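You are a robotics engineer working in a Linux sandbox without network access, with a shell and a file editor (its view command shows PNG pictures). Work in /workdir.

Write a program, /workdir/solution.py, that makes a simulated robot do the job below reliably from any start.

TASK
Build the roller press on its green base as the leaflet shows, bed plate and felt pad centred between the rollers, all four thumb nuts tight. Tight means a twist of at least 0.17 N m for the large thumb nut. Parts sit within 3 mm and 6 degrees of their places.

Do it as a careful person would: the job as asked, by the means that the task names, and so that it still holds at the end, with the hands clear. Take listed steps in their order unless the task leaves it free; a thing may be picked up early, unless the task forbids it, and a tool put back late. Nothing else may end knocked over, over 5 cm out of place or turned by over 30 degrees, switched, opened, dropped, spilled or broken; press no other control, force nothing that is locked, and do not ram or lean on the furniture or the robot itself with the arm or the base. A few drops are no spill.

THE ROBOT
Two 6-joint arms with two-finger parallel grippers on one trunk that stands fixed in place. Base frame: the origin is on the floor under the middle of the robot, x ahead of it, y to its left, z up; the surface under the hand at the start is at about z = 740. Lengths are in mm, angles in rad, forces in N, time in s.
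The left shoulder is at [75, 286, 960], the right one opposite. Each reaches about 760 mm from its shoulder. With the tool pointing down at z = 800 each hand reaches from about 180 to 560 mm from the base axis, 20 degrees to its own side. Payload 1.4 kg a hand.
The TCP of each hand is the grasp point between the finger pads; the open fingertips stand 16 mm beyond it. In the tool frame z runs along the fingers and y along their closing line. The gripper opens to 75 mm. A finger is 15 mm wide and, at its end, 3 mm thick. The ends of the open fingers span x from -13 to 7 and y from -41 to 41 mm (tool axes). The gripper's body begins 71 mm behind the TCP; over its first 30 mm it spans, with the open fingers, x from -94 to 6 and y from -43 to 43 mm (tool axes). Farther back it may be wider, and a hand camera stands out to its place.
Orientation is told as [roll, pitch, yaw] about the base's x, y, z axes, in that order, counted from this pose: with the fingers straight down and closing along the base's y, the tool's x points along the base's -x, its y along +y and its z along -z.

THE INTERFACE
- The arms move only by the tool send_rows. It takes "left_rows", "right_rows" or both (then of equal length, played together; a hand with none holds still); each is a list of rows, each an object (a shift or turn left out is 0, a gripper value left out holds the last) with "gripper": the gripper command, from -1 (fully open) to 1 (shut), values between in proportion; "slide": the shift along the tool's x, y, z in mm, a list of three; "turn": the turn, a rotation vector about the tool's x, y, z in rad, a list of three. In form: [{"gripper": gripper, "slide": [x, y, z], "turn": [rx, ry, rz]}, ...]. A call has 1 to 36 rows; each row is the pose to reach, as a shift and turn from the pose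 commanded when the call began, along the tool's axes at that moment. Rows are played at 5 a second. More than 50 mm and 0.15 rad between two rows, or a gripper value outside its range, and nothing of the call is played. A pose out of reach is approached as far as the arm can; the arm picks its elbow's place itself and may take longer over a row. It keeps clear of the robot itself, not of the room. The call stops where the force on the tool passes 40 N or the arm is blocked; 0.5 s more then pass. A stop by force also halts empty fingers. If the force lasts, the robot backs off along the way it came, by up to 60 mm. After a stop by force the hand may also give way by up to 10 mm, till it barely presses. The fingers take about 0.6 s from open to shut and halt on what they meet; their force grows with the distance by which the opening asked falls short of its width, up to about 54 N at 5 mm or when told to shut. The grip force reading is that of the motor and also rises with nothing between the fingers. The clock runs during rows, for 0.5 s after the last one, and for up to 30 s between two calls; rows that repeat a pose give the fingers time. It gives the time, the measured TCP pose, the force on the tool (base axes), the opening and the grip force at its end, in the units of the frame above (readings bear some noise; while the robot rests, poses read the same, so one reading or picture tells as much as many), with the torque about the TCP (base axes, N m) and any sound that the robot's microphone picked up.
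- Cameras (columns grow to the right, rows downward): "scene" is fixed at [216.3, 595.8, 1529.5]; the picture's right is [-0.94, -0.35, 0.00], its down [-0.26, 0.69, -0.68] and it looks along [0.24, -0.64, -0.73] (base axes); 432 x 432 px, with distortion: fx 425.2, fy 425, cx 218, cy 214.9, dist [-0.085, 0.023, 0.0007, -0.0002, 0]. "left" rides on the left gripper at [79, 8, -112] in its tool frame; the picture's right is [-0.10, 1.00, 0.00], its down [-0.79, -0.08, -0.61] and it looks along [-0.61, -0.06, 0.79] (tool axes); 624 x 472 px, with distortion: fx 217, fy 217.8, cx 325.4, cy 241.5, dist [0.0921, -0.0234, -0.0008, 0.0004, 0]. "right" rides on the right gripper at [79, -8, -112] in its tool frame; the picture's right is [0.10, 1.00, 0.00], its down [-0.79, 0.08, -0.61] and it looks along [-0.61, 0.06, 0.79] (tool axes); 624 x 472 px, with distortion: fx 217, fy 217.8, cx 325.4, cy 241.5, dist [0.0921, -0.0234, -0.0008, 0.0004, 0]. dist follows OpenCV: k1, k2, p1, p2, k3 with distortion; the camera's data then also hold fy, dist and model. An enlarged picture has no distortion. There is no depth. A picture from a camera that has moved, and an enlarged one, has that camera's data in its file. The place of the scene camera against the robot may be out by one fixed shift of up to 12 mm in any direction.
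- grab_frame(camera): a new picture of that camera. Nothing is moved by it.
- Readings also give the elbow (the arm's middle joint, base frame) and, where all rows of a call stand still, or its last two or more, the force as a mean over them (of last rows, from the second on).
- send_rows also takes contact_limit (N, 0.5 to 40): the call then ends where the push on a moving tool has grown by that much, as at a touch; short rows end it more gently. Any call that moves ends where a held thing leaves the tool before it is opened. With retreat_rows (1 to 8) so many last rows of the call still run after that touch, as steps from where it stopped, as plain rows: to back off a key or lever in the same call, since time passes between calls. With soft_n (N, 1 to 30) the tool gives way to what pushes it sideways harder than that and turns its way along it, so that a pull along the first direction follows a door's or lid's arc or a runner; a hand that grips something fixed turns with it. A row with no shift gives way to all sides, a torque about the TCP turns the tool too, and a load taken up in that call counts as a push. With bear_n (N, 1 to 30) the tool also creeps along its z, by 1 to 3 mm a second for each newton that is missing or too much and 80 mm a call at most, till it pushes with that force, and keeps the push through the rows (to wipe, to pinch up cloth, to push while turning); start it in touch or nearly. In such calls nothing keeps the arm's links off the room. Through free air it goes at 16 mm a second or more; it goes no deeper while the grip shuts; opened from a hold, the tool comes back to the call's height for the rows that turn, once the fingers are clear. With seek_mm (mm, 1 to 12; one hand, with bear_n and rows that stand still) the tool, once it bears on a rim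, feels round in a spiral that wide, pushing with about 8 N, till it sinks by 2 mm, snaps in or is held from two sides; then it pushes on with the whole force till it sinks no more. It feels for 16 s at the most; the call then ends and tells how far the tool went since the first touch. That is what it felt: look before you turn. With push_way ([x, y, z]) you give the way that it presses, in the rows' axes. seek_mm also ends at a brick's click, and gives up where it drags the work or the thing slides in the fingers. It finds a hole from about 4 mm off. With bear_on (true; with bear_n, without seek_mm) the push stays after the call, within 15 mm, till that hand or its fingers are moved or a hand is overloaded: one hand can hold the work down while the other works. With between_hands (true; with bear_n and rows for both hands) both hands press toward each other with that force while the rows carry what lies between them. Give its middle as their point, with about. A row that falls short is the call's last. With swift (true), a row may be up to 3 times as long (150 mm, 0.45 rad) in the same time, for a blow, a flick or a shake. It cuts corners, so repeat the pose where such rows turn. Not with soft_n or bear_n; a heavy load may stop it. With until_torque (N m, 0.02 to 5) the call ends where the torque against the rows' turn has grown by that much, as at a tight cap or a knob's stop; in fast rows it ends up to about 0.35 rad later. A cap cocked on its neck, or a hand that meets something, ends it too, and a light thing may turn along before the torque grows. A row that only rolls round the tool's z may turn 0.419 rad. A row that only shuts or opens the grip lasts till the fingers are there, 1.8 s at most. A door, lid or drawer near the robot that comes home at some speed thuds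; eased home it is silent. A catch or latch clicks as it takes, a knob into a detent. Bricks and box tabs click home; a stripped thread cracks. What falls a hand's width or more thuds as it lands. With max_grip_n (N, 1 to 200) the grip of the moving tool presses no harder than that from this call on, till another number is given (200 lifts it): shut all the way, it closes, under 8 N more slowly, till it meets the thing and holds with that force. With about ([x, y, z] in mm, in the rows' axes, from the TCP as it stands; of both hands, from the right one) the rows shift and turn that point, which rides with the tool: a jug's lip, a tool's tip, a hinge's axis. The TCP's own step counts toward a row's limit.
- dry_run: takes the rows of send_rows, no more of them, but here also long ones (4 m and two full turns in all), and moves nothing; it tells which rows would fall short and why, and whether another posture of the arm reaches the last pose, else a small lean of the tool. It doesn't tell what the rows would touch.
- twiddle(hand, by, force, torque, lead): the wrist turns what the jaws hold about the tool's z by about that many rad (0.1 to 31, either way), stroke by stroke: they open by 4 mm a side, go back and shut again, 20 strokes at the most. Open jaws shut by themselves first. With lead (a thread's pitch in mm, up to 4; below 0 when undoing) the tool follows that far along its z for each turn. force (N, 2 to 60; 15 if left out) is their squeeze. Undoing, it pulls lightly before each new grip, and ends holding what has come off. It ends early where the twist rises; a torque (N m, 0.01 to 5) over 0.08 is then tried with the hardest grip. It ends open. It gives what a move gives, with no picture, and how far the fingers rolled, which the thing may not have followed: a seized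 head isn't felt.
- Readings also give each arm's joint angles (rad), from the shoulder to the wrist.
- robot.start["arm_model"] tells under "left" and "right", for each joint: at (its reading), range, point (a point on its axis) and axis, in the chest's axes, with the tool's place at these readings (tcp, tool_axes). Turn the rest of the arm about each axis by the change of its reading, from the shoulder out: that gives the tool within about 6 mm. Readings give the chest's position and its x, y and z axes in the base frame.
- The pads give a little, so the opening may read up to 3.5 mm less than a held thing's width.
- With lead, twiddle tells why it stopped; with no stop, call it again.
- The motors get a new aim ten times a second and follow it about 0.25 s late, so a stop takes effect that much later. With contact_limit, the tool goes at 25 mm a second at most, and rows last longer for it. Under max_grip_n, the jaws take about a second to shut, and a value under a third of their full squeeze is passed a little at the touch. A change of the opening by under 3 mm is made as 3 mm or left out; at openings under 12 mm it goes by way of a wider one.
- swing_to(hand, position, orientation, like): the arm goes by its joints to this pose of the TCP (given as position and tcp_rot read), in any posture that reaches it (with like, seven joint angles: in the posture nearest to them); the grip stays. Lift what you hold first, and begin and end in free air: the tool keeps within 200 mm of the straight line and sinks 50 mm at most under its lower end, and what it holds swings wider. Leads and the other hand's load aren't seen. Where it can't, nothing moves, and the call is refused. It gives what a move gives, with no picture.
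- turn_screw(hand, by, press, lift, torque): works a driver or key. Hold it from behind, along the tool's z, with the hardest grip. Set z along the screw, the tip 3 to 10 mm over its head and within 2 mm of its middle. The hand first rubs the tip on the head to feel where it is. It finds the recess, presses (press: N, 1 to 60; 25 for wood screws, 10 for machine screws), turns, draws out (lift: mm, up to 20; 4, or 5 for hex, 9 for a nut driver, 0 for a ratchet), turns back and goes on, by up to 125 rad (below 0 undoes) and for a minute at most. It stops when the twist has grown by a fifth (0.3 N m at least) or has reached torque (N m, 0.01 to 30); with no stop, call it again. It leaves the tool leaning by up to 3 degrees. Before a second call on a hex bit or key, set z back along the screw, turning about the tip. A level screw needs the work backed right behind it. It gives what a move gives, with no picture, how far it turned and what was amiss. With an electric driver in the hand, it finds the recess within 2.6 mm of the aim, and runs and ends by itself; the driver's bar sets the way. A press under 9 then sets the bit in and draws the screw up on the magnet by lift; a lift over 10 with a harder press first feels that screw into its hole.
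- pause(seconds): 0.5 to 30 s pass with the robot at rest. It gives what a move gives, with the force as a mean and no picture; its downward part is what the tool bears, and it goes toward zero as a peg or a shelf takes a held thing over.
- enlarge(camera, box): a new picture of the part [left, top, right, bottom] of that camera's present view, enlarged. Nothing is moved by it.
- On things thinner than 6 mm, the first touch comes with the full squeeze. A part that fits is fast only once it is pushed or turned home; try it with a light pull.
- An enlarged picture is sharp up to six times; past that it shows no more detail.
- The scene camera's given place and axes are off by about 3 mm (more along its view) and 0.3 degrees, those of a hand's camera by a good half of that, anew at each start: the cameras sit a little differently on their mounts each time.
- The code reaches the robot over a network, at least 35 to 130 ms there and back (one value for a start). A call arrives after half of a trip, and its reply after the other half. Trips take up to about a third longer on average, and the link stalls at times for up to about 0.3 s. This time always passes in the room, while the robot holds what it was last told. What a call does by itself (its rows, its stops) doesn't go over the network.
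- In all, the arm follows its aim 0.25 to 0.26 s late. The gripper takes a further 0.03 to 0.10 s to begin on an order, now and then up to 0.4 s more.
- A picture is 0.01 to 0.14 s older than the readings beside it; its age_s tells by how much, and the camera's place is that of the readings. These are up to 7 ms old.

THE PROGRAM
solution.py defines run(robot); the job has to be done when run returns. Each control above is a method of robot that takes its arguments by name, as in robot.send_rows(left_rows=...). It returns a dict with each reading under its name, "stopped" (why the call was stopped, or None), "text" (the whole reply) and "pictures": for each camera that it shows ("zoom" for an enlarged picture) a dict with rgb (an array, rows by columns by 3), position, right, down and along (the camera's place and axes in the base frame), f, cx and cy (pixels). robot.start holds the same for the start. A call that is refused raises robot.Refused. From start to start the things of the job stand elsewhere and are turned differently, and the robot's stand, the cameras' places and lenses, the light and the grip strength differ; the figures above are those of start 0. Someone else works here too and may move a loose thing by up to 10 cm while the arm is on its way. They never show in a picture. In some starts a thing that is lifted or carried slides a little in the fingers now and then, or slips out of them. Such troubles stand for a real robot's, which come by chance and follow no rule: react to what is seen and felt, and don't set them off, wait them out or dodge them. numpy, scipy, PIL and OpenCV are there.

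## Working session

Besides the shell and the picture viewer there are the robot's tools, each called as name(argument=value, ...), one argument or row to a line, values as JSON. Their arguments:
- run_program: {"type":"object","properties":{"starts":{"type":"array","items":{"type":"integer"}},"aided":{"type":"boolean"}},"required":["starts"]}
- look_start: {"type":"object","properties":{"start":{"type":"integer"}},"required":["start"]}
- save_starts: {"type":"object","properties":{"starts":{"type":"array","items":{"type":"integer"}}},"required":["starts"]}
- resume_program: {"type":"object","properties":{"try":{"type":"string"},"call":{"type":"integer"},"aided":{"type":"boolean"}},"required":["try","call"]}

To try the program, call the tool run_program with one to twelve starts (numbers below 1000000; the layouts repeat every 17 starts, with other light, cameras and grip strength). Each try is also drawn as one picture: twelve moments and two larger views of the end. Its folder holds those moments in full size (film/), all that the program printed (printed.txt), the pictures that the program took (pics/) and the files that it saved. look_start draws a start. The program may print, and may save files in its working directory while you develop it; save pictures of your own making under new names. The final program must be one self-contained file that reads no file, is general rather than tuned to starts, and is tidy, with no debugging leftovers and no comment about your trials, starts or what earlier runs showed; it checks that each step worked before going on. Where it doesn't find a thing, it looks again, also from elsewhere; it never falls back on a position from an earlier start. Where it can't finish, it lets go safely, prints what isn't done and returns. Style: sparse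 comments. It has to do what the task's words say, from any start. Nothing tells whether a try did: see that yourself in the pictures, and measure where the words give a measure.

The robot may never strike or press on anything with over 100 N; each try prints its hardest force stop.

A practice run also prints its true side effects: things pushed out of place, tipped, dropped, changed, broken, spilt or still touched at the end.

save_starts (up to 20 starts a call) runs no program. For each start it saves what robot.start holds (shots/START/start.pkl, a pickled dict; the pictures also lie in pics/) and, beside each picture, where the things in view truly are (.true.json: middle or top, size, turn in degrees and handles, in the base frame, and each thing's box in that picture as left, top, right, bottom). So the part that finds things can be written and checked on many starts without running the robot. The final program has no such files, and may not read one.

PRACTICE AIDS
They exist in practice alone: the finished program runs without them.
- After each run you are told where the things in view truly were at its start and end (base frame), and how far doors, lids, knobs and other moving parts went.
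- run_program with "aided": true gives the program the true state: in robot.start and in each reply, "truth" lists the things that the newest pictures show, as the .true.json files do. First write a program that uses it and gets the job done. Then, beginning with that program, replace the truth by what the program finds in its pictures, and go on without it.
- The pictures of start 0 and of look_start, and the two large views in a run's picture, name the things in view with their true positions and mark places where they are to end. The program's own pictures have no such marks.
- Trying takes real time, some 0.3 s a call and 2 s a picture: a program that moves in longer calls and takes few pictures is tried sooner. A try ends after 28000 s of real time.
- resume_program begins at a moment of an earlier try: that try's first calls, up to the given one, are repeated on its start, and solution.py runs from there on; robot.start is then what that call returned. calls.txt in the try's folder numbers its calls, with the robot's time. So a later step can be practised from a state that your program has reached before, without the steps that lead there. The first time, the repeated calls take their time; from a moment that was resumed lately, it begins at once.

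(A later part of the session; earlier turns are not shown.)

```bash
cd /workdir && wc -l src/*.py && cat build.sh && cat src/a_geometry.py src/b_kinematics.py
```

```text
   219 src/a_geometry.py
    55 src/b_kinematics.py
   212 src/c_vision.py
   262 src/d_models.py
   336 src/e_arm.py
   340 src/f_planner.py
   195 src/g_finding.py
   670 src/h_builder.py
  2289 total
#!/bin/sh
cat /workdir/src/*.py > /workdir/press.py
"""Builds the roller press. Lengths are in mm, angles in rad, poses are 4 x 4 matrices."""
import itertools
from contextlib import suppress

import cv2
import numpy as np
from scipy.spatial import ConvexHull
from scipy.spatial.transform import Rotation

inv, norm, PI = np.linalg.inv, np.linalg.norm, np.pi
X, Y, Z = 0, 1, 2
AXES = np.eye(3)
RNG = np.random.default_rng(0)


def show(*a): pass


def check(*a): pass


def describe(moves):
    f = lambda s, i: '%.0f°/%.2f' % (np.degrees(np.arccos(-s.tools[i][2, 2])), arm.solve(s.tools[i])[2])
    o = []
    for arm, s0, i0, s1, i1 in moves:
        o.append('%s w%.0f/%.0f%s %s>%s%s' % (arm.name[0], s0.widths[i0], s0.openings[i0], ' skew%.2f' % s0.skews[i0] if s0.skews[i0] else '', f(s0, i0), f(s1, i1), ' d%d' % s1.drop if s1.drop is not None else ' @%s' % s1.pose[:3, 3].round()))
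    return '; '.join(o)


def note(*words):
    with open('log.txt', 'a') as f:
        print(*[w.round(3 if np.abs(w).max() < 0.3 else 1) if isinstance(w, np.ndarray) else round(float(w), 2) if isinstance(w, float) else w for w in words], file=f)


class Trouble(Exception):
    """A step did not come off."""


# ---------------------------------------------------------------- geometry

def turn(axis, angle):
    angle = np.asarray(angle, float)
    T = np.zeros(angle.shape + (4, 4))
    i, j = (axis + 1) % 3, (axis + 2) % 3
    T[..., axis, axis] = T[..., 3, 3] = 1
    T[..., i, i] = T[..., j, j] = np.cos(angle)
    T[..., j, i] = np.sin(angle)
    T[..., i, j] = -T[..., j, i]
    return T


def shift(x=0., y=0., z=0.):
    p = np.stack(np.broadcast_arrays(x, y, z), -1)
    T = np.zeros(p.shape[:-1] + (4, 4)) + np.eye(4)
    T[..., :3, 3] = p
    return T


def raised(T, height):
    return shift(0, 0, height) @ T


def lifted(T, height):
    """Tool poses raised within the plane of the finger pads."""
    y = T[..., :3, Y]
    return shift(*np.moveaxis(np.multiply.outer(height, unit(AXES[Z] - y * y[..., 2:])), -1, 0)) @ T


def spun(T, angle, point=None):
    """A pose turned about the upright through a point, or through its own origin."""
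    p = np.moveaxis(T[..., :3, 3] if point is None else np.asarray(point), -1, 0)
    return shift(*p) @ turn(Z, angle) @ shift(*-p) @ T


def frame(R, p=(0, 0, 0)):
    T = shift(*p)
    T[:3, :3] = R
    return T


def to_pose(v):
    """Pose from a shift and a rotation vector."""
    v = np.asarray(v, float)
    T = shift(v[..., 0], v[..., 1], v[..., 2])
    T[..., :3, :3] = Rotation.from_rotvec(v[..., 3:].reshape(-1, 3).copy()).as_matrix().reshape(v.shape[:-1] + (3, 3))
    return T


def to_vector(T):
    w = Rotation.from_matrix(T[..., :3, :3].reshape(-1, 3, 3)).as_rotvec()
    return np.concatenate([T[..., :3, 3], w.reshape(T.shape[:-2] + (3,))], -1)


def carry(T, P):
    P = np.asarray(P, float)
    return P @ np.swapaxes(T[..., :3, :3], -1, -2) + (T[..., None, :3, 3] if P.ndim > 1 else T[..., :3, 3])


def unit(v):
    return v / np.maximum(norm(v, axis=-1, keepdims=True), 1e-9)


def heading(T, axis=X):
    return np.arctan2(T[..., 1, axis], T[..., 0, axis])


def between(A, B, t):
    return A @ to_pose(np.multiply.outer(t, to_vector(inv(A) @ B)))


class Shape:
    """A union of boxes, rods and convex hulls, with the edges that a camera may see."""

    def __init__(self):
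        self.boxes, self.rods, self.hulls = [], [], []
        self.lines, self.rings, self.flanks = [], [], []

    def box(self, lo, hi):
        lo, hi = np.array(lo, float), np.array(hi, float)
        self.boxes.append((lo, hi))
        for k in range(3):
            i, j = (k + 1) % 3, (k + 2) % 3
            for a, b in itertools.product((lo[i], hi[i]), (lo[j], hi[j])):
                p, q = lo.copy(), hi.copy()
                p[i] = q[i] = a
                p[j] = q[j] = b
                self.lines.append((p, q))
        return self

    def slab(self, lo, hi, r):
        """A box whose upper and upright edges are rounded."""
        lo, hi = np.array(lo, float), np.array(hi, float)
        for k in range(3):
            inset = r * (1 - AXES[k])
            self.boxes.append((lo + inset, hi - inset))
            i, j = (k + 1) % 3, (k + 2) % 3
            for a, b in itertools.product((lo[i] + r, hi[i] - r), (lo[j] + r, hi[j] - r)):
                c = a * AXES[i] + b * AXES[j]
                if k == Z or c[Z] > lo[Z] + 1.01 * r:
                    self.flanks.append((k, c + (lo[k] + r) * AXES[k], c + (hi[k] - r) * AXES[k], r))
        return self

    def ring(self, axis, centre, r):
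        self.rings.append((axis, np.array(centre, float), r))
        return self

    def rod(self, axis, centre, a, b, r, ends=(True, True)):
        p, q = np.array(centre, float), np.array(centre, float)
        p[axis], q[axis] = a, b
        self.rods.append((axis, p, q, r))
        self.flanks.append((axis, p, q, r))
        for seen, c in zip(ends, (p, q)):
            if seen:
                self.ring(axis, c, r)
        return self

    def hull(self, points):
        self.hulls.append(np.unique(ConvexHull(points).equations.round(5), axis=0))
        return self

    def outline(self, eye, step):
        """Points on the edges and on the flanks' outlines, and the edges' directions there."""
        segments, P, D = list(self.lines), [], []
        for k, p, q, r in self.flanks:
            e = (eye - p) * (1 - AXES[k])
            c = r / max(norm(e), 1e-6)
            if c < 0.95:
                e = unit(e)
                w = np.sqrt(1 - c * c) * np.array([-e[(k + 2) % 3], e[(k + 1) % 3]]) @ AXES[[(k + 1) % 3, (k + 2) % 3]]
                segments += [(p + r * (c * e + s * w), q + r * (c * e + s * w)) for s in (1, -1)]
        for p, q in segments:
            n = max(1, round(norm(q - p) / step))
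            P.append(p + np.outer((np.arange(n) + .5) / n, q - p))
            D.append(np.tile(unit(q - p), (n, 1)))
        for k, c, r in self.rings:
            t = np.linspace(0, 2 * PI, max(10, int(2 * PI * r / step)), endpoint=False)
            plane = AXES[[(k + 1) % 3, (k + 2) % 3]]
            P.append(c + r * np.c_[np.cos(t), np.sin(t)] @ plane)
            D.append(np.c_[-np.sin(t), np.cos(t)] @ plane)
        return np.concatenate(P), np.concatenate(D)

    def hides(self, eye, P, grow=-0.25):
        d = P - eye
        d = np.where(np.abs(d) < 1e-9, 1e-9, d)
        spans = []
        for lo, hi in self.boxes:
            a, b = (lo - grow - eye) / d, (hi + grow - eye) / d
            spans.append((np.minimum(a, b).max(1), np.maximum(a, b).min(1)))
        for k, p, q, r in self.rods:
            e, f = (eye - p) * (1 - AXES[k]), d * (1 - AXES[k])
            A, B = (f * f).sum(1), f @ e
            root = np.sqrt(np.maximum(B * B - A * (e @ e - (r + grow) ** 2), 0))
            a, b = (p[k] - grow - eye[k]) / d[:, k], (q[k] + grow - eye[k]) / d[:, k]
            spans.append((np.maximum((-B - root) / A, np.minimum(a, b)), np.minimum((root - B) / A, np.maximum(a, b))))
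        for planes in self.hulls:
            slope = d @ planes[:, :3].T + 1e-12
            t = (grow - planes[:, :3] @ eye - planes[:, 3]) / slope
            spans.append((np.where(slope < 0, t, -9).max(1), np.where(slope > 0, t, 9).min(1)))
        return np.any([(a < b) & (a < 1) & (b > 0) for a, b in spans], 0)

    def cloud(self, step=3.5):
        """Balls (x, y, z, radius) that stand for the shape in a test for collisions."""
        runs = [(p, q, 0) for p, q in self.lines] + [(p + r * AXES[k], q - r * AXES[k], r) for k, p, q, r in self.flanks
                                                     if q[k] - p[k] > 2 * r]
        balls = [np.linspace(np.r_[p, r], np.r_[q, r], int(norm(q - p) / step) + 2) for p, q, r in runs]
        for k, c, r in self.rings:
            t = np.linspace(0, 2 * PI, int(2 * PI * r / step) + 1, endpoint=False)
            balls.append(np.c_[c + r * np.c_[np.cos(t), np.sin(t)] @ AXES[[(k + 1) % 3, (k + 2) % 3]], 0 * t])
        return np.concatenate(balls)

    def distance(self, P):
        gaps = [np.abs(P - (lo + hi) / 2) - (hi - lo) / 2 for lo, hi in self.boxes]
        for k, p, q, r in self.rods:
            e = P - (p + q) / 2
            gaps.append(np.stack([np.hypot(e[..., (k + 1) % 3], e[..., (k + 2) % 3]) - r,
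                                  np.abs(e[..., k]) - (q[k] - p[k]) / 2], -1))
        return np.min([norm(np.maximum(g, 0), axis=-1) + np.minimum(g.max(-1), 0) for g in gaps], 0)


# ---------------------------------------------------------------- kinematics
# Joints: azimuth, shoulder, elbow, wrist pitch, wrist yaw, roll. Both arms are alike in these terms.

JOINT_AXES = (Z, Y, Y, Y, X, Z)
LINKS = shift(*np.array([[20, 0, 0], [0, 0, 264], [-60, 0, 245], [0, 0, 74], [0, 0, 0], [44, 0, 166.35]]).T)
LOW = np.array([-2.3, -1.53, 0.36, -1.53, -1.53, -2.05])
HIGH = np.array([2.3, 2.05, 3.05, 1.53, 1.53, 2.05])
DOWN = np.diag([-1., 1, -1, 1])


def chain(q):
    """The frames of the six joints and of the tool, from the foot of the arm."""
    T, frames = np.eye(4), []
    for i, axis in enumerate(JOINT_AXES):
        T = T @ turn(axis, q[..., i])
        frames.append(T)
        T = T @ LINKS[i]
    return frames + [T]


def joints(T):
    """The joint angles for a tool pose; a pose out of reach gives an elbow below its range."""
    wrist = T[..., :3, 3] - T[..., :3, :3] @ LINKS[5, :3, 3]
    azimuth = np.arctan2(wrist[..., Y], wrist[..., X])
    M = turn(Z, -azimuth) @ T
    pitch = np.arctan2(M[..., 0, 2], M[..., 2, 2]) % (2 * PI)
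    r = np.hypot(wrist[..., X], wrist[..., Y]) - LINKS[0, X, 3] - LINKS[3, Z, 3] * np.sin(pitch)
    z = wrist[..., Z] - LINKS[3, Z, 3] * np.cos(pitch)
    upper, fore, bend = LINKS[1, Z, 3], norm(LINKS[2, :3, 3]), np.arctan2(-LINKS[2, X, 3], LINKS[2, Z, 3])
    e = np.arccos(np.clip((r * r + z * z - upper ** 2 - fore ** 2) / (2 * upper * fore), -1, 1))
    shoulder = np.arctan2(r, z) - np.arctan2(fore * np.sin(e), upper + fore * np.cos(e))
    return np.stack([azimuth, shoulder, e + bend, pitch - shoulder - e - bend,
                     -np.arcsin(np.clip(M[..., 1, 2], -1, 1)), np.arctan2(M[..., 1, 0], M[..., 1, 1])], -1)


def jacobian(frames, point=None):
    """Motion of a point of the tool and turn of the tool (rows) for each joint (columns)."""
    point = frames[6][..., :3, 3] if point is None else point
    axes = [F[..., :3, k] for F, k in zip(frames, JOINT_AXES)]
    return np.stack([np.concatenate([np.cross(a, point - F[..., :3, 3]), a], -1) for a, F in zip(axes, frames)], -1)


def own_weight(q):
    """The torques (N m) that the arm's weight puts on its joints."""
    F = chain(q)
    at = [f[..., :3, 3] for f in F]
    masses = ((2, (at[1] + at[2]) / 2, 1.2), (3, (at[2] + at[3]) / 2, 1.0), (4, at[4], 0.45), (5, at[5], 0.4),
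              (6, carry(F[6], [-35, 0, -90]), 0.7))
    return sum(-9.81e-3 * kg * jacobian(F, c)[..., Z, :] * (np.arange(6) < n) for n, c, kg in masses)


def slack(q):
    return np.minimum(q - LOW, HIGH - q).min(-1)
```

```bash
cd /workdir && cat src/e_arm.py src/f_planner.py
```

```text
# ---------------------------------------------------------------- the arms

# Faults of an arm: joint offsets, sag, play, the camera's seat and the foot's seat.
FAULTS = np.array([[0] * 6, [0, .6e-3, .8e-3, 5e-3, 11e-3, 0], [-3e-3, -1.2e-3, -.5e-3, -.5e-3, -1.5e-3, -1.1e-3],
                   [0] * 6, [0, 0, 0, 0, -.013, 0]])
FAULT_DOUBT = np.array([[.06] * 6, [1e-5, 1e-3, 1e-3, 3e-3, 5e-3, 1e-5], [1e-3] * 6,
                        [2, 2, 2, .005, .005, .005], [3, 3, 10, .008, .008, .002]])


LAG, BIAS = np.array([5, 20, 15, 12, 13.5, 10]) / 1000, np.array([0, 0, -2, -2, 0, 0]) / 1000
STICKING, RUN_UP = np.array([[2.2, 3.5, 4.5, 2.5, 2.2, 2], [6, 0, 0, 8, 9, 9]]) / 1000
STIFFNESS = np.array([80, 80, 80, 11, 11, 10.])
SHELF = Shape().box([-200, -435, 765], [168, 435, 868])
CAMERA_POINTS = np.vstack([np.linspace((20, 0, -124), (98, y, z), 4) for y in (-12, 12) for z in (-108, -134)])


def picture_pose(picture):
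    u, _, v = np.linalg.svd(np.array([picture[k] for k in ('right', 'down', 'along')]).T)
    return frame(u @ v, picture['position'])


def enlarged(robot, camera, pose, points=None, margin=8, most=6):
    """A picture that holds these points."""
    lens = robot.start['pictures'][camera]
    size = np.array(lens['rgb'].shape[1::-1])
    middle, half = size / 2, size / 2
    if points is not None:
        C = carry(inv(pose), points)
        xy = C[:, :2] / np.maximum(C[:, 2:], 10)
        r2 = np.minimum((xy * xy).sum(1, keepdims=True), 3)
        bent = xy * (1 + lens['dist'][0] * r2 + lens['dist'][1] * r2 * r2)
        uv = np.clip(bent * lens['f'] + [lens['cx'], lens['cy']], 0, size)
        half = size / 2 * np.clip(((np.ptp(uv, axis=0) + 2 * margin) / size).max(), 1 / most, 1)
        middle = np.clip((uv.min(0) + uv.max(0)) / 2, half, size - half)
    return robot.enlarge(camera=camera, box=np.r_[middle - half, middle + half].round().astype(int).tolist())['pictures']['zoom']


def scene_view(robot, points=None):
    picture = enlarged(robot, 'scene', picture_pose(robot.start['pictures']['scene']), points)
    return View(picture, picture_pose(picture))


class Arm:
    def __init__(self, robot, name):
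        self.robot, self.name, self.side = robot, name, 1 if name == 'left' else -1
        points = np.array(robot.start['arm_model'][name]['point']) + robot.start['chest position']
        self.foot = shift(points[0, X], points[0, Y], points[1, Z])
        self.faults, self.way, self.aim = FAULTS.copy(), np.zeros(6), None
        self.load, self.unsure, self.held, self.pinch, self.wood = 0., True, None, 0., None
        self.other = None
        self.lag, self.bias, self.q = LAG, BIAS, np.zeros(6)
        self.note(robot.start)
        self.mount = inv(self.read_pose()) @ picture_pose(robot.start['pictures'][name])
        self.aim = self.q

    def get(self, key):
        return self.reply[f'{self.name}_{key}']

    def read_pose(self):
        return frame(Rotation.from_euler('xyz', self.get('tcp_rot')).as_matrix(), self.get('position')) @ DOWN

    def note(self, reply):
        self.reply, self.before = reply, self.q
        self.q, self.width = joints(inv(self.foot) @ self.read_pose()), self.get('gripper_width')
        if self.aim is not None:
            self.way = np.tanh((self.aim - self.q) / 0.003)

    def tool(self, q=None, way=None, faults=None):
        """Where the tool truly is at these readings."""
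        q, way = (self.q, self.way) if q is None else (q, 0 if way is None else way)
        f = self.faults if faults is None else faults
        true = q + f[..., 0, :] + f[..., 1, :] * own_weight(q) + f[..., 2, :] * way
        return self.foot @ to_pose(f[..., 4, :]) @ chain(true)[6]

    def camera(self, q=None, way=None, faults=None):
        f = self.faults if faults is None else faults
        return self.tool(q, way, f) @ to_pose(f[..., 3, :]) @ self.mount

    def solve(self, T, sag=True):
        """The readings at which the tool truly has this pose."""
        q = joints(inv(self.foot @ to_pose(self.faults[4])) @ T)
        stretched = q[..., 2] < 0.26
        q = q - self.faults[0] - (self.faults[1] * own_weight(q) if sag else 0)
        q[..., 2] = np.where(stretched, 0, q[..., 2])
        return q

    def parked(self):
        return self.solve(shift(270, 440 * self.side, 1010) @ turn(Z, 0.5 * self.side) @ turn(Y, -0.3) @ DOWN)

    def room(self, q, width):
        """How far these postures stay from the robot's own shelf and upper arm."""
        F = chain(q)
        P = carry(F[6], np.vstack([hand_points(width)[32:], CAMERA_POINTS]))
        upper = carry(inv(F[1]), P)
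        upper[..., Z] -= np.clip(upper[..., Z], -70, 264)
        return np.minimum(SHELF.distance(P + self.foot[:3, 3]), norm(upper, axis=-1) - 45).min(-1)

    def allows(self, q, margin=0.05, width=75):
        ok = slack(q) > margin
        ok[ok] = self.room(q[ok], width) > 100 * margin
        return ok

    def play(self, aims, grip=None, **options):
        return perform({self: aims}, grip, **options)

    def swing(self, q):
        """Goes to a posture by an absolute command, which makes the commanded pose known again."""
        T = self.foot @ chain(q)[6]
        with suppress(self.robot.Refused):
            reply = self.robot.swing_to(hand=self.name, position=T[:3, 3].tolist(), like=list(self.get('joint angles')),
                                        orientation=Rotation.from_matrix((T @ DOWN)[:3, :3]).as_euler('xyz').tolist())
            self.aim, self.unsure = q, bool(reply['stopped'])
            self.note(reply)
        note('  swing', self.name, self.unsure, (self.q - q) * 1000)

    def droop(self, q):
        """What the aims must have beyond the readings to carry the load."""
        F, at = chain(q), self.held.pose[:3, 3] if self.held else np.zeros(3)
        return self.bias + 9.81e-3 * self.load * jacobian(F, carry(F[6], at))[..., Z, :] / STIFFNESS

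    def glide(self, path, step=38, hold=2, **options):
        """Follows a path of readings, starting and ending gently; the aims lead by the joints' friction."""
        path = np.vstack([self.q, path])
        path = path[:1 + max(1, np.argmin(np.r_[slack(path[1:]) > 0, False]))].clip(LOW, HIGH)
        fine = np.vstack([np.linspace(a, b, 9)[:-1] for a, b in zip(path, path[1:])] + [path[-1]])
        T = chain(fine)[6]
        d = to_vector(inv(T[:-1]) @ T[1:])
        run = np.r_[0, np.cumsum(np.maximum(norm(d[:, :3], axis=1), norm(d[:, 3:], axis=1) * 290) / step + 1e-9)]
        n = int(np.ceil(run[-1] + 1.2))
        pace = np.minimum(1, np.minimum(0.5 + 0.5 * np.arange(n), 0.3 + 0.4 * np.arange(n)[::-1]))
        while pace.sum() < run[-1]:
            pace = np.insert(pace, n // 2, 1)
        at = np.cumsum(pace) / pace.sum() * run[-1]
        aims, last, way = [], self.q, np.zeros(6)
        for q in np.array([np.interp(at, run, c) for c in fine.T]).T:
            moves = np.abs(q - last) > 0.0015
            way, last = np.where(moves, np.sign(q - last), way), np.where(moves, q, last)
            aims.append(q + self.lag * way + self.droop(q))
        return self.play(aims + [aims[-1]] * hold, **options)

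    def line(self, T, start=None, **options):
        start = self.tool() if start is None else start
        return self.glide(self.solve(between(start, T, np.linspace(0, 1, 5)[1:])), **options)

    def ease(self):
        """Aims at which no joint is about to move."""
        return self.q + self.droop(self.q)

    def grip(self, opening, **options):
        """Eases the arm, then moves the fingers."""
        self.play([self.ease()] * 3, opening, grip_row=1, **options)

    def nudge(self, change):
        """Moves some joints by small angles and leaves the others at ease."""
        way = np.sign(change)
        back = way * (self.lag + RUN_UP) * (np.abs(change) < 0.7 * RUN_UP)
        stuck = (np.abs(self.q - self.before) < 0.003) * (back == 0)
        lag = np.clip(stuck * way * (self.aim - self.ease()) - 0.5 * np.abs(change), self.lag, 2 * LAG)
        return self.play([self.ease() - back] * 2 * bool(back.any()) + [self.ease() + change + way * lag] * 2)

    def learn(self):
        """Learns the friction and the load of the joints that have just moved freely, from where they came to rest."""
        strain, moved = self.aim - self.ease(), self.q - self.before
        way = np.sign(moved) * (np.abs(moved) > 0.004) * (moved * strain > -0.4 * np.abs(moved) * LAG)
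        excess = np.clip(way * strain - np.abs(way) * self.lag, -0.012, 0.012)
        self.bias, self.lag = self.bias + 0.45 * way * excess, np.clip(self.lag + 0.15 * excess, 0.6 * LAG, 1.6 * LAG)

    def align(self, goal, point, slop, yaw=0., tries=9):
        """Brings the tool to a pose in small steps. slop: what may remain at a point of the tool, in axes turned by yaw."""
        subsets = np.array(list(itertools.product((0, 1), repeat=6)))
        weights = np.kron(np.eye(2), turn(Z, -yaw)[:3, :3]) / np.array(slop)[:, None]
        for k in range(tries + 1):
            self.learn()
            T = self.tool()
            miss = weights @ np.r_[carry(goal, point) - carry(T, point), to_vector(goal @ inv(T))[3:]]
            note('      align', (miss * slop * [1, 1, 1, 1000, 1000, 1000]).round(1), '%.1f' % norm(miss), ((self.aim - self.ease()) * 1000).round(), (self.bias * 1000).round())
            if norm(miss) < 1.4 + 0.12 * k or k == tries:
                return norm(miss)
            J = weights @ jacobian(chain(self.q + self.faults[0]), carry(inv(self.foot) @ T, point))
            A = J * subsets[:, None]
            steps = (np.linalg.pinv(A, 1e-6) @ miss) * subsets
            steps = np.where(np.abs(steps) < 0.0015, 0, steps)
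            left = ((miss - steps @ J.T) ** 2).sum(1) + (steps != 0) @ ((J * STICKING) ** 2).sum(0)
            left[~steps.any(1)] = NEVER
            note('         step', (steps[left.argmin()] * 1000).round(1))
            self.nudge(steps[left.argmin()])

    def route(self, goal, bench, width=None):
        """A path of readings to the goal that keeps the hand and what it holds well clear."""
        ends, width = np.array([self.q, goal]), max(self.width, width or 0)

        def gaps(T):
            gap = bench.clearance(T, width)
            if self.held:
                P = carry(T @ self.held.pose, self.held.kind.cloud[::4, :3])
                gap = np.min([gap, (P[..., Z] - bench.ground(P)).min(1)]
                             + [t.kind.shape.distance(carry(inv(t.pose), P)).min(1) for t in bench.things
                                if norm(P[:, 0] - t.pose[:3, 3], axis=1).min() < t.kind.radius + 2 * self.held.kind.radius + 30], 0)
            return gap

        least = gaps(self.tool(ends)) - 2
        for k in range(120):
            lift = RNG.uniform(0, min(0.7, 0.06 * k), (2, 1))
            vias = ends + lift * ([0, -0.8, -0.2, 0.5, 0, 0] + RNG.normal(0, 0.35, (2, 6)))
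            vias = np.clip(vias + RNG.uniform(0, 0.4, (2, 1)) * (ends[::-1] - ends), LOW + 0.06, HIGH - 0.06)
            path = np.vstack([ends[0], vias, ends[1]])
            q = np.vstack([np.linspace(a, b, int(np.abs(b - a).max() / 0.05) + 2) for a, b in zip(path, path[1:])])
            T = self.tool(q)
            away = norm(T[:, None, :3, 3] - T[[0, -1], :3, 3], axis=2)
            if self.allows(q[1:], 0.01, width).all() and (gaps(T) >= np.minimum(26, (least + 0.25 * away).min(1))).all():
                return path[1:]
        raise Trouble(f'no free way for the {self.name} arm')

    def look(self, points=None, margin=8, detail=9.):
        """A view that holds these points, with no more than so many pixels to the millimetre."""
        lens, pose = self.robot.start['pictures'][self.name], self.camera()
        most = 1 if points is None else np.clip(detail * norm(points.mean(0) - pose[:3, 3]) / lens['f'], 1, 6)
        picture = enlarged(self.robot, self.name, pose, points, margin, most)
        self.q = joints(inv(self.foot) @ picture_pose(picture) @ inv(self.mount))
        return View(picture, self.camera(), [(hand_shape(self.width), self.tool(), 1.5)], self.wood)

    def vantages(self, points, bench, distance):
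        """Postures in which the camera has a free sight of some points, the nearest and steepest first."""
        n, middle = 6000, points.mean(0)
        spot = turn(Y, RNG.uniform(-.35, .35, n)) @ turn(X, RNG.uniform(.4, .6, n))
        lean = RNG.uniform(0, 0.7, n)
        eye = (shift(*middle) @ turn(Z, RNG.uniform(-PI, PI, n)) @ turn(Y, lean) @ shift(0, 0, distance * RNG.uniform(.9, 1.1, n))
               @ turn(X, PI) @ turn(Z, RNG.uniform(-PI, PI, n)))
        T = eye @ inv(spot) @ inv(self.mount)
        q = self.solve(T)
        good = np.flatnonzero(self.allows(q, 0.15) & (T[:, Z, Z] < -0.4) & (q[:, 2] > 0.9))
        good = good[np.argsort(2 * lean[good] + np.abs(q[good] - self.q).max(1))][:150]
        good = good[bench.clearance(T[good], 75) > 28]
        hidden = hand_shape(75).hides(self.mount[:3, 3], carry(inv(T[good]), points).reshape(-1, 3), 4)
        C = carry(inv(T[good] @ self.mount), points)
        hidden = hidden.reshape(-1, len(points)) | (np.abs(C[..., :2]) > [1.15, 0.95] * C[..., 2:]).any(-1)
        for thing in bench.things:
            if 0 < thing.kind.shape.distance(carry(inv(thing.pose), middle)) < 90:
                own = carry(inv(thing.pose), points)
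                for row, place in zip(hidden, carry(inv(thing.pose), eye[good, :3, 3])):
                    row |= thing.kind.shape.hides(place, own)
        return q[good[np.argsort(hidden.sum(1), kind='stable')]]


def perform(aims, grip=None, grip_row=0, **options):
    """Sends the arms' joint aims as rows. Gives the reason if they were not all played."""
    path = np.array([np.vstack([arm.aim, q]) for arm, q in aims.items()])
    T = chain(path)[6]
    d = to_vector(inv(T[:, :-1]) @ T[:, 1:])
    size = np.maximum(norm(d[..., :3], axis=2) / 47, norm(d[..., 3:], axis=2) / 0.142).max(0)
    parts = (size / (3 if options.get('swift') else 1) + 1).astype(int)
    aims = {arm: np.vstack([np.linspace(a, b, n + 1)[1:] for a, b, n in zip(q, q[1:], parts)])
            for arm, q in zip(aims, path)}
    for i in range(0, parts.sum(), 36):
        for arm, q in aims.items():
            rows = [{'slide': v[:3].tolist(), 'turn': v[3:].tolist()}
                    for v in to_vector(inv(chain(arm.aim)[6]) @ chain(q[i:i + 36])[6])]
            if grip is not None and i == 0:
                rows[parts[:grip_row].sum()]['gripper'] = float(np.clip(1 - grip / 37.5, -1, 1))
            options[arm.name + '_rows'] = rows
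        reply = arm.robot.send_rows(**options)
        short = any('out of reach' in key for key in reply)
        if 'sound' in reply['text'] or 'hear' in reply['text']: note('  SOUND', [l for l in reply['text'].splitlines() if 'sound' in l or 'hear' in l])
        reason = reply['stopped'] or short and 'a pose was out of reach'
        for arm, q in aims.items():
            arm.aim = q[i + len(rows) - 1]
            arm.note(reply)
< truncated lines 268-435 >
...s that promise most, given what the rest of the way costs."""
        total = (self.costs + rest.reshape(len(self.arms), -1)[:, self.grasps]).min(0) + NEVER * (self.openings > 0)
        batch, kind = np.argsort(total)[:min(40, np.sum(total < total.min() + 2))], self.part.kind
        others, own = [t for t in self.bench.things if t is not self.part], [Thing(kind, self.pose)]
        for width, skew in set(zip(self.widths[batch], self.skews[batch])):
            some = batch[(self.widths[batch] == width) & (self.skews[batch] == skew)]
            T = lifted(self.tools[some], self.heights) if self.drop is None else shift(0, 0, self.heights)[:, None] @ self.tools[some]

            def gap(opening, things):
                return clearance(T.reshape(-1, 4, 4), opening, things, 8).reshape(T.shape[:2]).min(0)

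            if self.drop is None:
                openings = np.minimum(width + np.array([24, 11]) + 30 * abs(skew), 75)
                costs = np.array([risk + pinch_cost(gap(w, others))
                                  + NEVER * ((gap(w, own) < 1) | (self.bench.headroom(T[0], w) < 6.5))
                                  for w, risk in zip(openings, (0, 0.7))])
            else:
                openings, shut = np.minimum(width + np.array([14, 6]), 75), gap(width, others)
                costs = np.array([risk + pinch_cost(np.minimum(gap(w, others) + 2, shut)) for w, risk in zip(openings, (0, 0.3))])
            if skew:
                U = spun(self.pose, skew, pads(T[0]))
                costs += NEVER * (np.min([t.gap(kind, U, 3) for t in others], 0) < 3)
                costs += NEVER * (self.bench.sunk(kind, U) > max(self.bench.sunk(kind, self.pose), 0) + 2)
            self.openings[some] = openings[costs.argmin(0)]
            for cost, arm in zip(self.costs, self.arms):
                cost[some] += costs.min(0) + cramp(arm, T, openings[0]).max(0)


def cheapest(start, goals, relays, risks):
    """The cheapest chain of up to four moves, each as (arm, stop, choice, next stop, choice), and its cost."""
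    stops, first = [start] + goals + relays, 1 + len(goals)
    table, risks = np.array([s.best() for s in stops]), np.tile(risks, len(start.arms))
    while True:
        togo, levels = np.r_[NEVER, np.zeros(len(goals)), np.full(len(relays), NEVER)], []
        for _ in range(4 if relays else 1):
            leave = table + togo[:, None]
            total = table + leave.min(0) + risks
            levels.append((total.argmin(1), leave.argmin(0), leave.min(0)))
            togo = np.r_[NEVER, np.zeros(len(goals)), total.min(1)[first:] + RELAY]
        cost, at, moves, sure = total[0].min(), 0, [], True
        if cost >= NEVER:
            return NEVER, []
        for choice, target, onward in levels[::-1]:
            a, grasp = divmod(choice[at], len(start.part.kind.grasps))
            move, to = [start.arms[a]], target[choice[at]]
            for k, rest in ((at, onward + risks), (to, table[at] + risks)):
                move += [stops[k], stops[k].choose(a, grasp)]
                if not stops[k].openings[move[-1]]:
                    stops[k].check(rest)
                    table[k], sure = stops[k].best(), False
            moves.append(move)
            at = to
            if at < first:
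                break
        if sure:
            return cost, moves


def free_spots(bench, part, things, count=14):
    """Places on the board with the most room round them, spread over the arms' common reach."""
    P = np.array([(x, y, BOARD + 5) for x in range(250, 520, 15) for y in range(-360, 361, 15)], float)
    room = np.min([bench.inward(P) + 25] + [t.kind.shape.distance(carry(inv(t.pose), P)) for t in things], 0)
    worth = np.where(room > min(part.kind.radius, 45) + 14, np.minimum(room, part.kind.radius + 45) - 0.05 * np.abs(P[:, Y])
                     - 0.05 * np.abs(P[:, X] - 370), -NEVER)
    spots = []
    while len(spots) < count and worth.max() > -NEVER:
        spots.append(P[worth.argmax()] - [0, 0, 5])
        worth[norm(P[:, :2] - spots[-1][:2], axis=1) < 55] = -NEVER
    return spots


def resting_stops(arms, bench, part, rests, reserved=()):
    kind, stops, things = part.kind, [], [t for t in bench.things if t is not part or t.kind in PROPPED] + list(reserved)
    for spot, rest in itertools.product(free_spots(bench, part, things), rests):
        for yaw in np.arange(6) * PI / 6 if kind not in (SPACER, NUT) else [0]:
            pose = shift(*spot) @ turn(Z, yaw) @ rest
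            gap = min(t.gap(kind, pose, 3) for t in things)
            if gap > 12 and bench.inward(carry(pose, kind.corners)).min() > 6:
                stops.append(Stop(arms, bench, part, pose, extra=1.0 * (rest[Z, 3] > 22)))
    return stops


def free_place(arm, bench, pose, avoid=()):
    """The tool pose at which the held part, lying as in this pose over the origin, has most room on the board."""
    kind, n, things = arm.held.kind, 8000, bench.things + list(avoid)
    P = shift(RNG.uniform(250, 560, n), RNG.uniform(-420, 480, n)) @ turn(Z, RNG.uniform(-PI, PI, n)) @ pose
    T = P @ inv(arm.held.pose)
    cost = sum(strain(arm, U) for U in (T, raised(T, HOVER))) + 0.01 * np.abs(P[:, X, 3] - 400)
    cost += np.maximum(8 - bench.inward(carry(P, kind.corners)).min(1), 0) * min(1, 20 / kind.radius)
    P, T, cost = (c[np.argsort(cost)[:1500]] for c in (P, T, cost))
    gaps = np.array([t.gap(kind, P, 5) for t in things])
    cost += 0.1 * np.maximum([[35 + 25 * (t.kind in PROPPED)] for t in things] - gaps, 0).max(0) + 4 * np.maximum(8 - gaps.min(0), 0)
    T, cost = (c[np.argsort(cost)[:150]] for c in (T, cost))
    cost += 4 * np.maximum(8 - clearance(T, min(arm.width + 12, 75), bench.things), 0) + cramp(arm, T) + cramp(arm, raised(T, HOVER))
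    return T[cost.argmin()]


def seat_stops(arms, bench, part, base, seat):
    kind = part.kind
    return [Stop(arms, bench, part, raised(base @ seat, drop), rises(kind, raised(seat, drop)), drop, 0.25 * drop * (kind is not NUT))
            for drop in ((THREAD,) if kind is NUT else (0, 3, 6, 10))]


def plan(arms, bench, part, goals, relayed):
    """Moves that bring a part to one of the goals, straight or by way of other places."""
    kind, relays, turns = part.kind, [], [(0., 0.)]
    if relayed:
        rests = kind.rests[:1] if part.pose[Z, Z] > 0.9 or kind not in BARS else kind.rests
        relays = resting_stops(arms, bench, part, rests)
        if kind in BARS:
            turns = [(skew, 0.) for skew in (0, -.25, .25, -.5, .5)]
        elif kind in SHEETS:
            turns = list(itertools.product((0, -.12, .12, -.2, .2, -.26, .26), (0, -.08, .08) if kind is PLATE else (0,)))
    return cheapest(Stop(arms, bench, part, part.pose, turns=turns), goals, relays, kind.risks)


def odd_grasp(arms, bench, part):
    """The best of many chance grasps, for a part that lies too awkwardly for the usual ones: cost, arm and pinch.
    The fingers may close askew or aslant, and so turn the part their way."""
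    kind, n, best = part.kind, 20000, (NEVER, None, None)
    others, sunk = [t for t in bench.things if t is not part], max(bench.sunk(kind, part.pose), 0)
    for (closing, half, spots, _, risk), skew in itertools.product(kind.faces, np.arange(-4, 5) / 5):
        width, plane = 2 * np.abs(closing[:3, Y]) @ half, 1 - np.abs(closing[:3, Y])
        opening = min(width / np.cos(skew) + 11 + 24 * abs(np.tan(skew)), 75)
        if abs(skew) * width > 14 or skew and kind not in BARS + SHEETS:
            continue
        tips = (spots[RNG.integers(len(spots), size=n)] + RNG.uniform(-1, 1, (n, 3)) * np.minimum(half + 9, 24)) * plane
        G = shift(*tips.T) @ closing @ turn(Y, RNG.uniform(-PI, PI, n)) @ shift(0, 0, -FINGER[0, 0])
        twins = kind.twins[RNG.integers(len(kind.twins), size=n)]
        keep = (part.pose @ twins @ G)[:, Z, Z] < -0.45
        G, twins = G[keep], twins[keep]
        T = part.pose @ twins @ G
        tilt = (RNG.uniform(-7, 7, len(T)) / opening - T[:, Z, Y]) * (RNG.uniform(size=len(T)) < 0.7)
        tilt = np.clip(tilt, -6 / width, 6 / width)
        poor, count = kind.insecurity(inv(part.pose @ twins) @ raised(T, 1 + np.abs(tilt) * width / 2), half)
        cost = risk + 1.5 * poor + NEVER * (count < 4) + twist_cost(kind, G, width, skew, tilt) + 10 * max(abs(skew) - 0.6, 0)
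        twist = twists(T, skew, tilt)
        T = twisted(T, twist, pads(T))
        strains = np.array([np.maximum(strain(arm, T), strain(arm, lifted(T, HOVER))) for arm in arms])
        points = np.vstack([hand_points(opening), hand_points(width)[:32]])
        H = carry(T, points)
        room = (H[..., Z] - bench.ground(H) - np.clip(-0.06 * points[:, Z], 0, 3)).min(1)
        cost += strains.min(0) + np.where(room > -0.5, 0.4 * np.maximum(2.5 - room, 0) ** 2, NEVER)
        for i in np.argsort(cost)[:300]:
            if cost[i] < best[0]:
                arm, path = arms[strains[:, i].argmin()], lifted(T[i], np.array([0, 8, HOVER]))
                turned = spun(part.pose, skew * np.array([0.5, 1]), pads(T[i]))
                gap = clearance(path, opening, [part], 8).min()
                if gap > 1 and bench.sunk(kind, turned).max() < sunk + 2 and (
                        not skew or min(t.gap(kind, turned, 3).min() for t in others) > 2):
                    total = (cost[i] + cramp(arm, path, opening).max() + 0.3 * max(4 - gap, 0)
                             + pinch_cost(clearance(path, opening, others, 8).min()))
                    best = min(best, (total, arm, (twins[i] @ G[i], width, opening, twist[i])), key=lambda b: b[0])
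    return best


def drag_way(arms, bench, part):
    """The best of many chance ways to drag a part nearer under the shut fingers: arm, first tool pose and shift.
    A corner of the fingertips hooks into a bar's hole."""
    kind, R, n, best = part.kind, part.pose[:3, :3], 3000, (NEVER, None, None, None)
    others, sunk = [t for t in bench.things if t is not part], max(bench.sunk(kind, part.pose), 0)
    hole = 26 * R[:, X] * (kind in BARS and abs(R[Z, Z]) > 0.8)
    for arm, length, way in itertools.product(arms, (140, 100, 60), turn(Z, np.arange(72) * PI / 36)[:, :3, X]):
        moved, out = shift(*np.outer(np.linspace(10, length, 8), way).T) @ part.pose, (part.pose - arm.foot)[:2, 3]
        far, top = norm(out + length * way[:2]), np.abs(R[Z]).argmax()
        spot = part.pose[:3, 3] + np.sign(hole @ way) * hole + np.sign(R[Z, top]) * kind.half[top] * R[:, top]
        climb = (BOARD - TABLE + 3) * (not part.flat and bench.inward(spot) > max(bench.inward(part.pose[:3, 3]), -12))
        if (far > norm(out) - 10 or 0.3 * far > best[0] or bench.sunk(kind, moved).max() > sunk + climb + 2
                or min(t.gap(kind, moved, 3).min() for t in others) < 4):
            continue
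        T = (turn(Z, np.arctan2(out[Y], out[X]) + RNG.normal(0, 0.4, n)) @ turn(Y, -RNG.uniform(0, 1.1, n))
             @ turn(Z, RNG.uniform(-2.2, 2.2, n)) @ DOWN)
        tips = carry(T, hand_points(0)[:8])
        lowest = tips[..., 2:] < tips[..., 2:].min(1, keepdims=True) + 1.5
        T = shift(*(spot - (tips * lowest).sum(1) / lowest.sum(1)).T) @ T
        paths = np.array([raised(T, 25), T, shift(*length / 2 * way) @ T, shift(*length * way) @ T])
        cost = strain(arm, paths).max(0) + pinch_cost(bench.headroom(paths, 0).min(0) - 5 + climb) + 0.3 * far
        cost += 3 * (np.abs(T[:, Z, X]) < 0.4)
        for i in np.argsort(cost)[:20]:
            if cost[i] < best[0] and clearance(raised(T[i:i + 1], 4), 0, [part], 8).min() > 1.5:
                total = cost[i] + cramp(arm, paths[:, i], 0).max() + pinch_cost(clearance(paths[:, i], 0, others, 8).min())
                best = min(best, (total, arm, T[i], length * way), key=lambda b: b[0])
    return best[1:]


def sweeping(base, goal):
    """The base at some places on its way to a goal."""
    return [Thing(BASE, B) for B in between(base.pose, goal, np.array([.25, .5, .75, 1]))]


def in_the_way(bench, base, goal):
    ghosts = sweeping(base, goal)
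    return [t for t in bench.things if t is not base
            and min(g.gap(t.kind, t.pose, 4) for g in ghosts) < min(14, base.gap(t.kind, t.pose, 4) - 1)]


def site(arms, bench, base):
    """Where the base is best to work on, of the places that both hands can bring it to; None if it may stay."""
    def reach(B):
        studs = carry(B, [(x, y, 0) for x, y in STUDS])
        far = np.array([norm(studs[:, :2] - arm.foot[:2, 3], axis=1) for arm in arms])
        return max(far.min(0).max(), 475) + 0.4 * max(far.max(), 550) + 0.05 * norm((B - base.pose)[:2, 3])

    best, least = None, reach(base.pose) - 10
    for goal in sorted((shift(x, y) @ base.pose for x in range(0, -151, -10) for y in range(-60, 61, 15)), key=reach):
        if reach(goal) < least and bench.inward(carry(goal, BASE.corners)).min() > 0:
            cost = reach(goal) + sum({NUT: 12, RED: 20, BLACK: 20, BRASS: 20, SPACER: 20}.get(t.kind, NEVER) for t in in_the_way(bench, base, goal))
            if cost < least and all(wall_grip(arm, bench, base, goal) is not None for arm in arms):
                best, least = goal, cost
    return best


def wall_grip(arm, bench, base, goal):
    """How an arm takes the base's wall on its side, in the base's frame."""
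    side, near = arm.side * np.sign(base.pose[Y, X]), -np.sign(base.pose[X, Y])
    G = np.array([shift(72 * side, y * near, 45) @ turn(Z, yaw) @ turn(Y, pitch) @ DOWN @ shift(0, 0, -12)
                  for y in (0, 8, 16) for yaw in (PI / 2, -PI / 2) for pitch in np.radians(np.arange(-54, 55, 6))])
    cost = sum(strain(arm, raised(B @ G, h)) for B in (base.pose, goal) for h in (0, 80)) + 0.1 * np.abs(G[:, Y, 3])
    cost += pinch_cost(np.min([bench.clearance(raised(base.pose @ G, h), 28) for h in (0, 20, 50)], 0))
    cost += NEVER * ~arm.allows(arm.solve(goal @ G))
    return G[cost.argmin()] if cost.min() < 30 else None


def strokes(arms, bench, nut):
    """The widest swing round a nut that an arm can make: the arm and its tool poses, clockwise."""
    angles, best = np.arange(0, 4 * PI, STROKE_STEP), (0., None, None)
    others = [t for t in bench.things if t is not nut]
    for arm, tilt in itertools.product(arms, np.radians([0, 8, 16, 24, 32, 40])):
        G = shift(0, 0, -1.5 + 5 * np.sin(tilt)) @ turn(Y, -tilt) @ DOWN @ shift(5 * np.tan(tilt), 0, -FINGER[0, 0])
        T = shift(*nut.pose[:3, 3]) @ turn(Z, -angles) @ G
        q = arm.solve(T)
        ok = arm.allows(q, 0.1) & (q[:, 2] > 0.75)
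        ok[ok] = (clearance(T[ok], 40, others, 8) > 2) & arm.allows(arm.solve(raised(T[ok], 35)))
        runs = np.split(np.arange(len(T)), np.flatnonzero(~(ok[1:] & ok[:-1]) | (np.abs(np.diff(q, axis=0)).max(1) > 0.5)) + 1)
        run = max(runs, key=len)
        run = run[max(0, len(run) - 28) // 2:][:28]
        worth = (angles[run[-1]] - angles[run[0]]) * (1 - 0.6 * tilt) * min(1, q[run, 2].min())
        if worth > best[0]:
            best = worth, arm, T[run]
    return best[1:]
```

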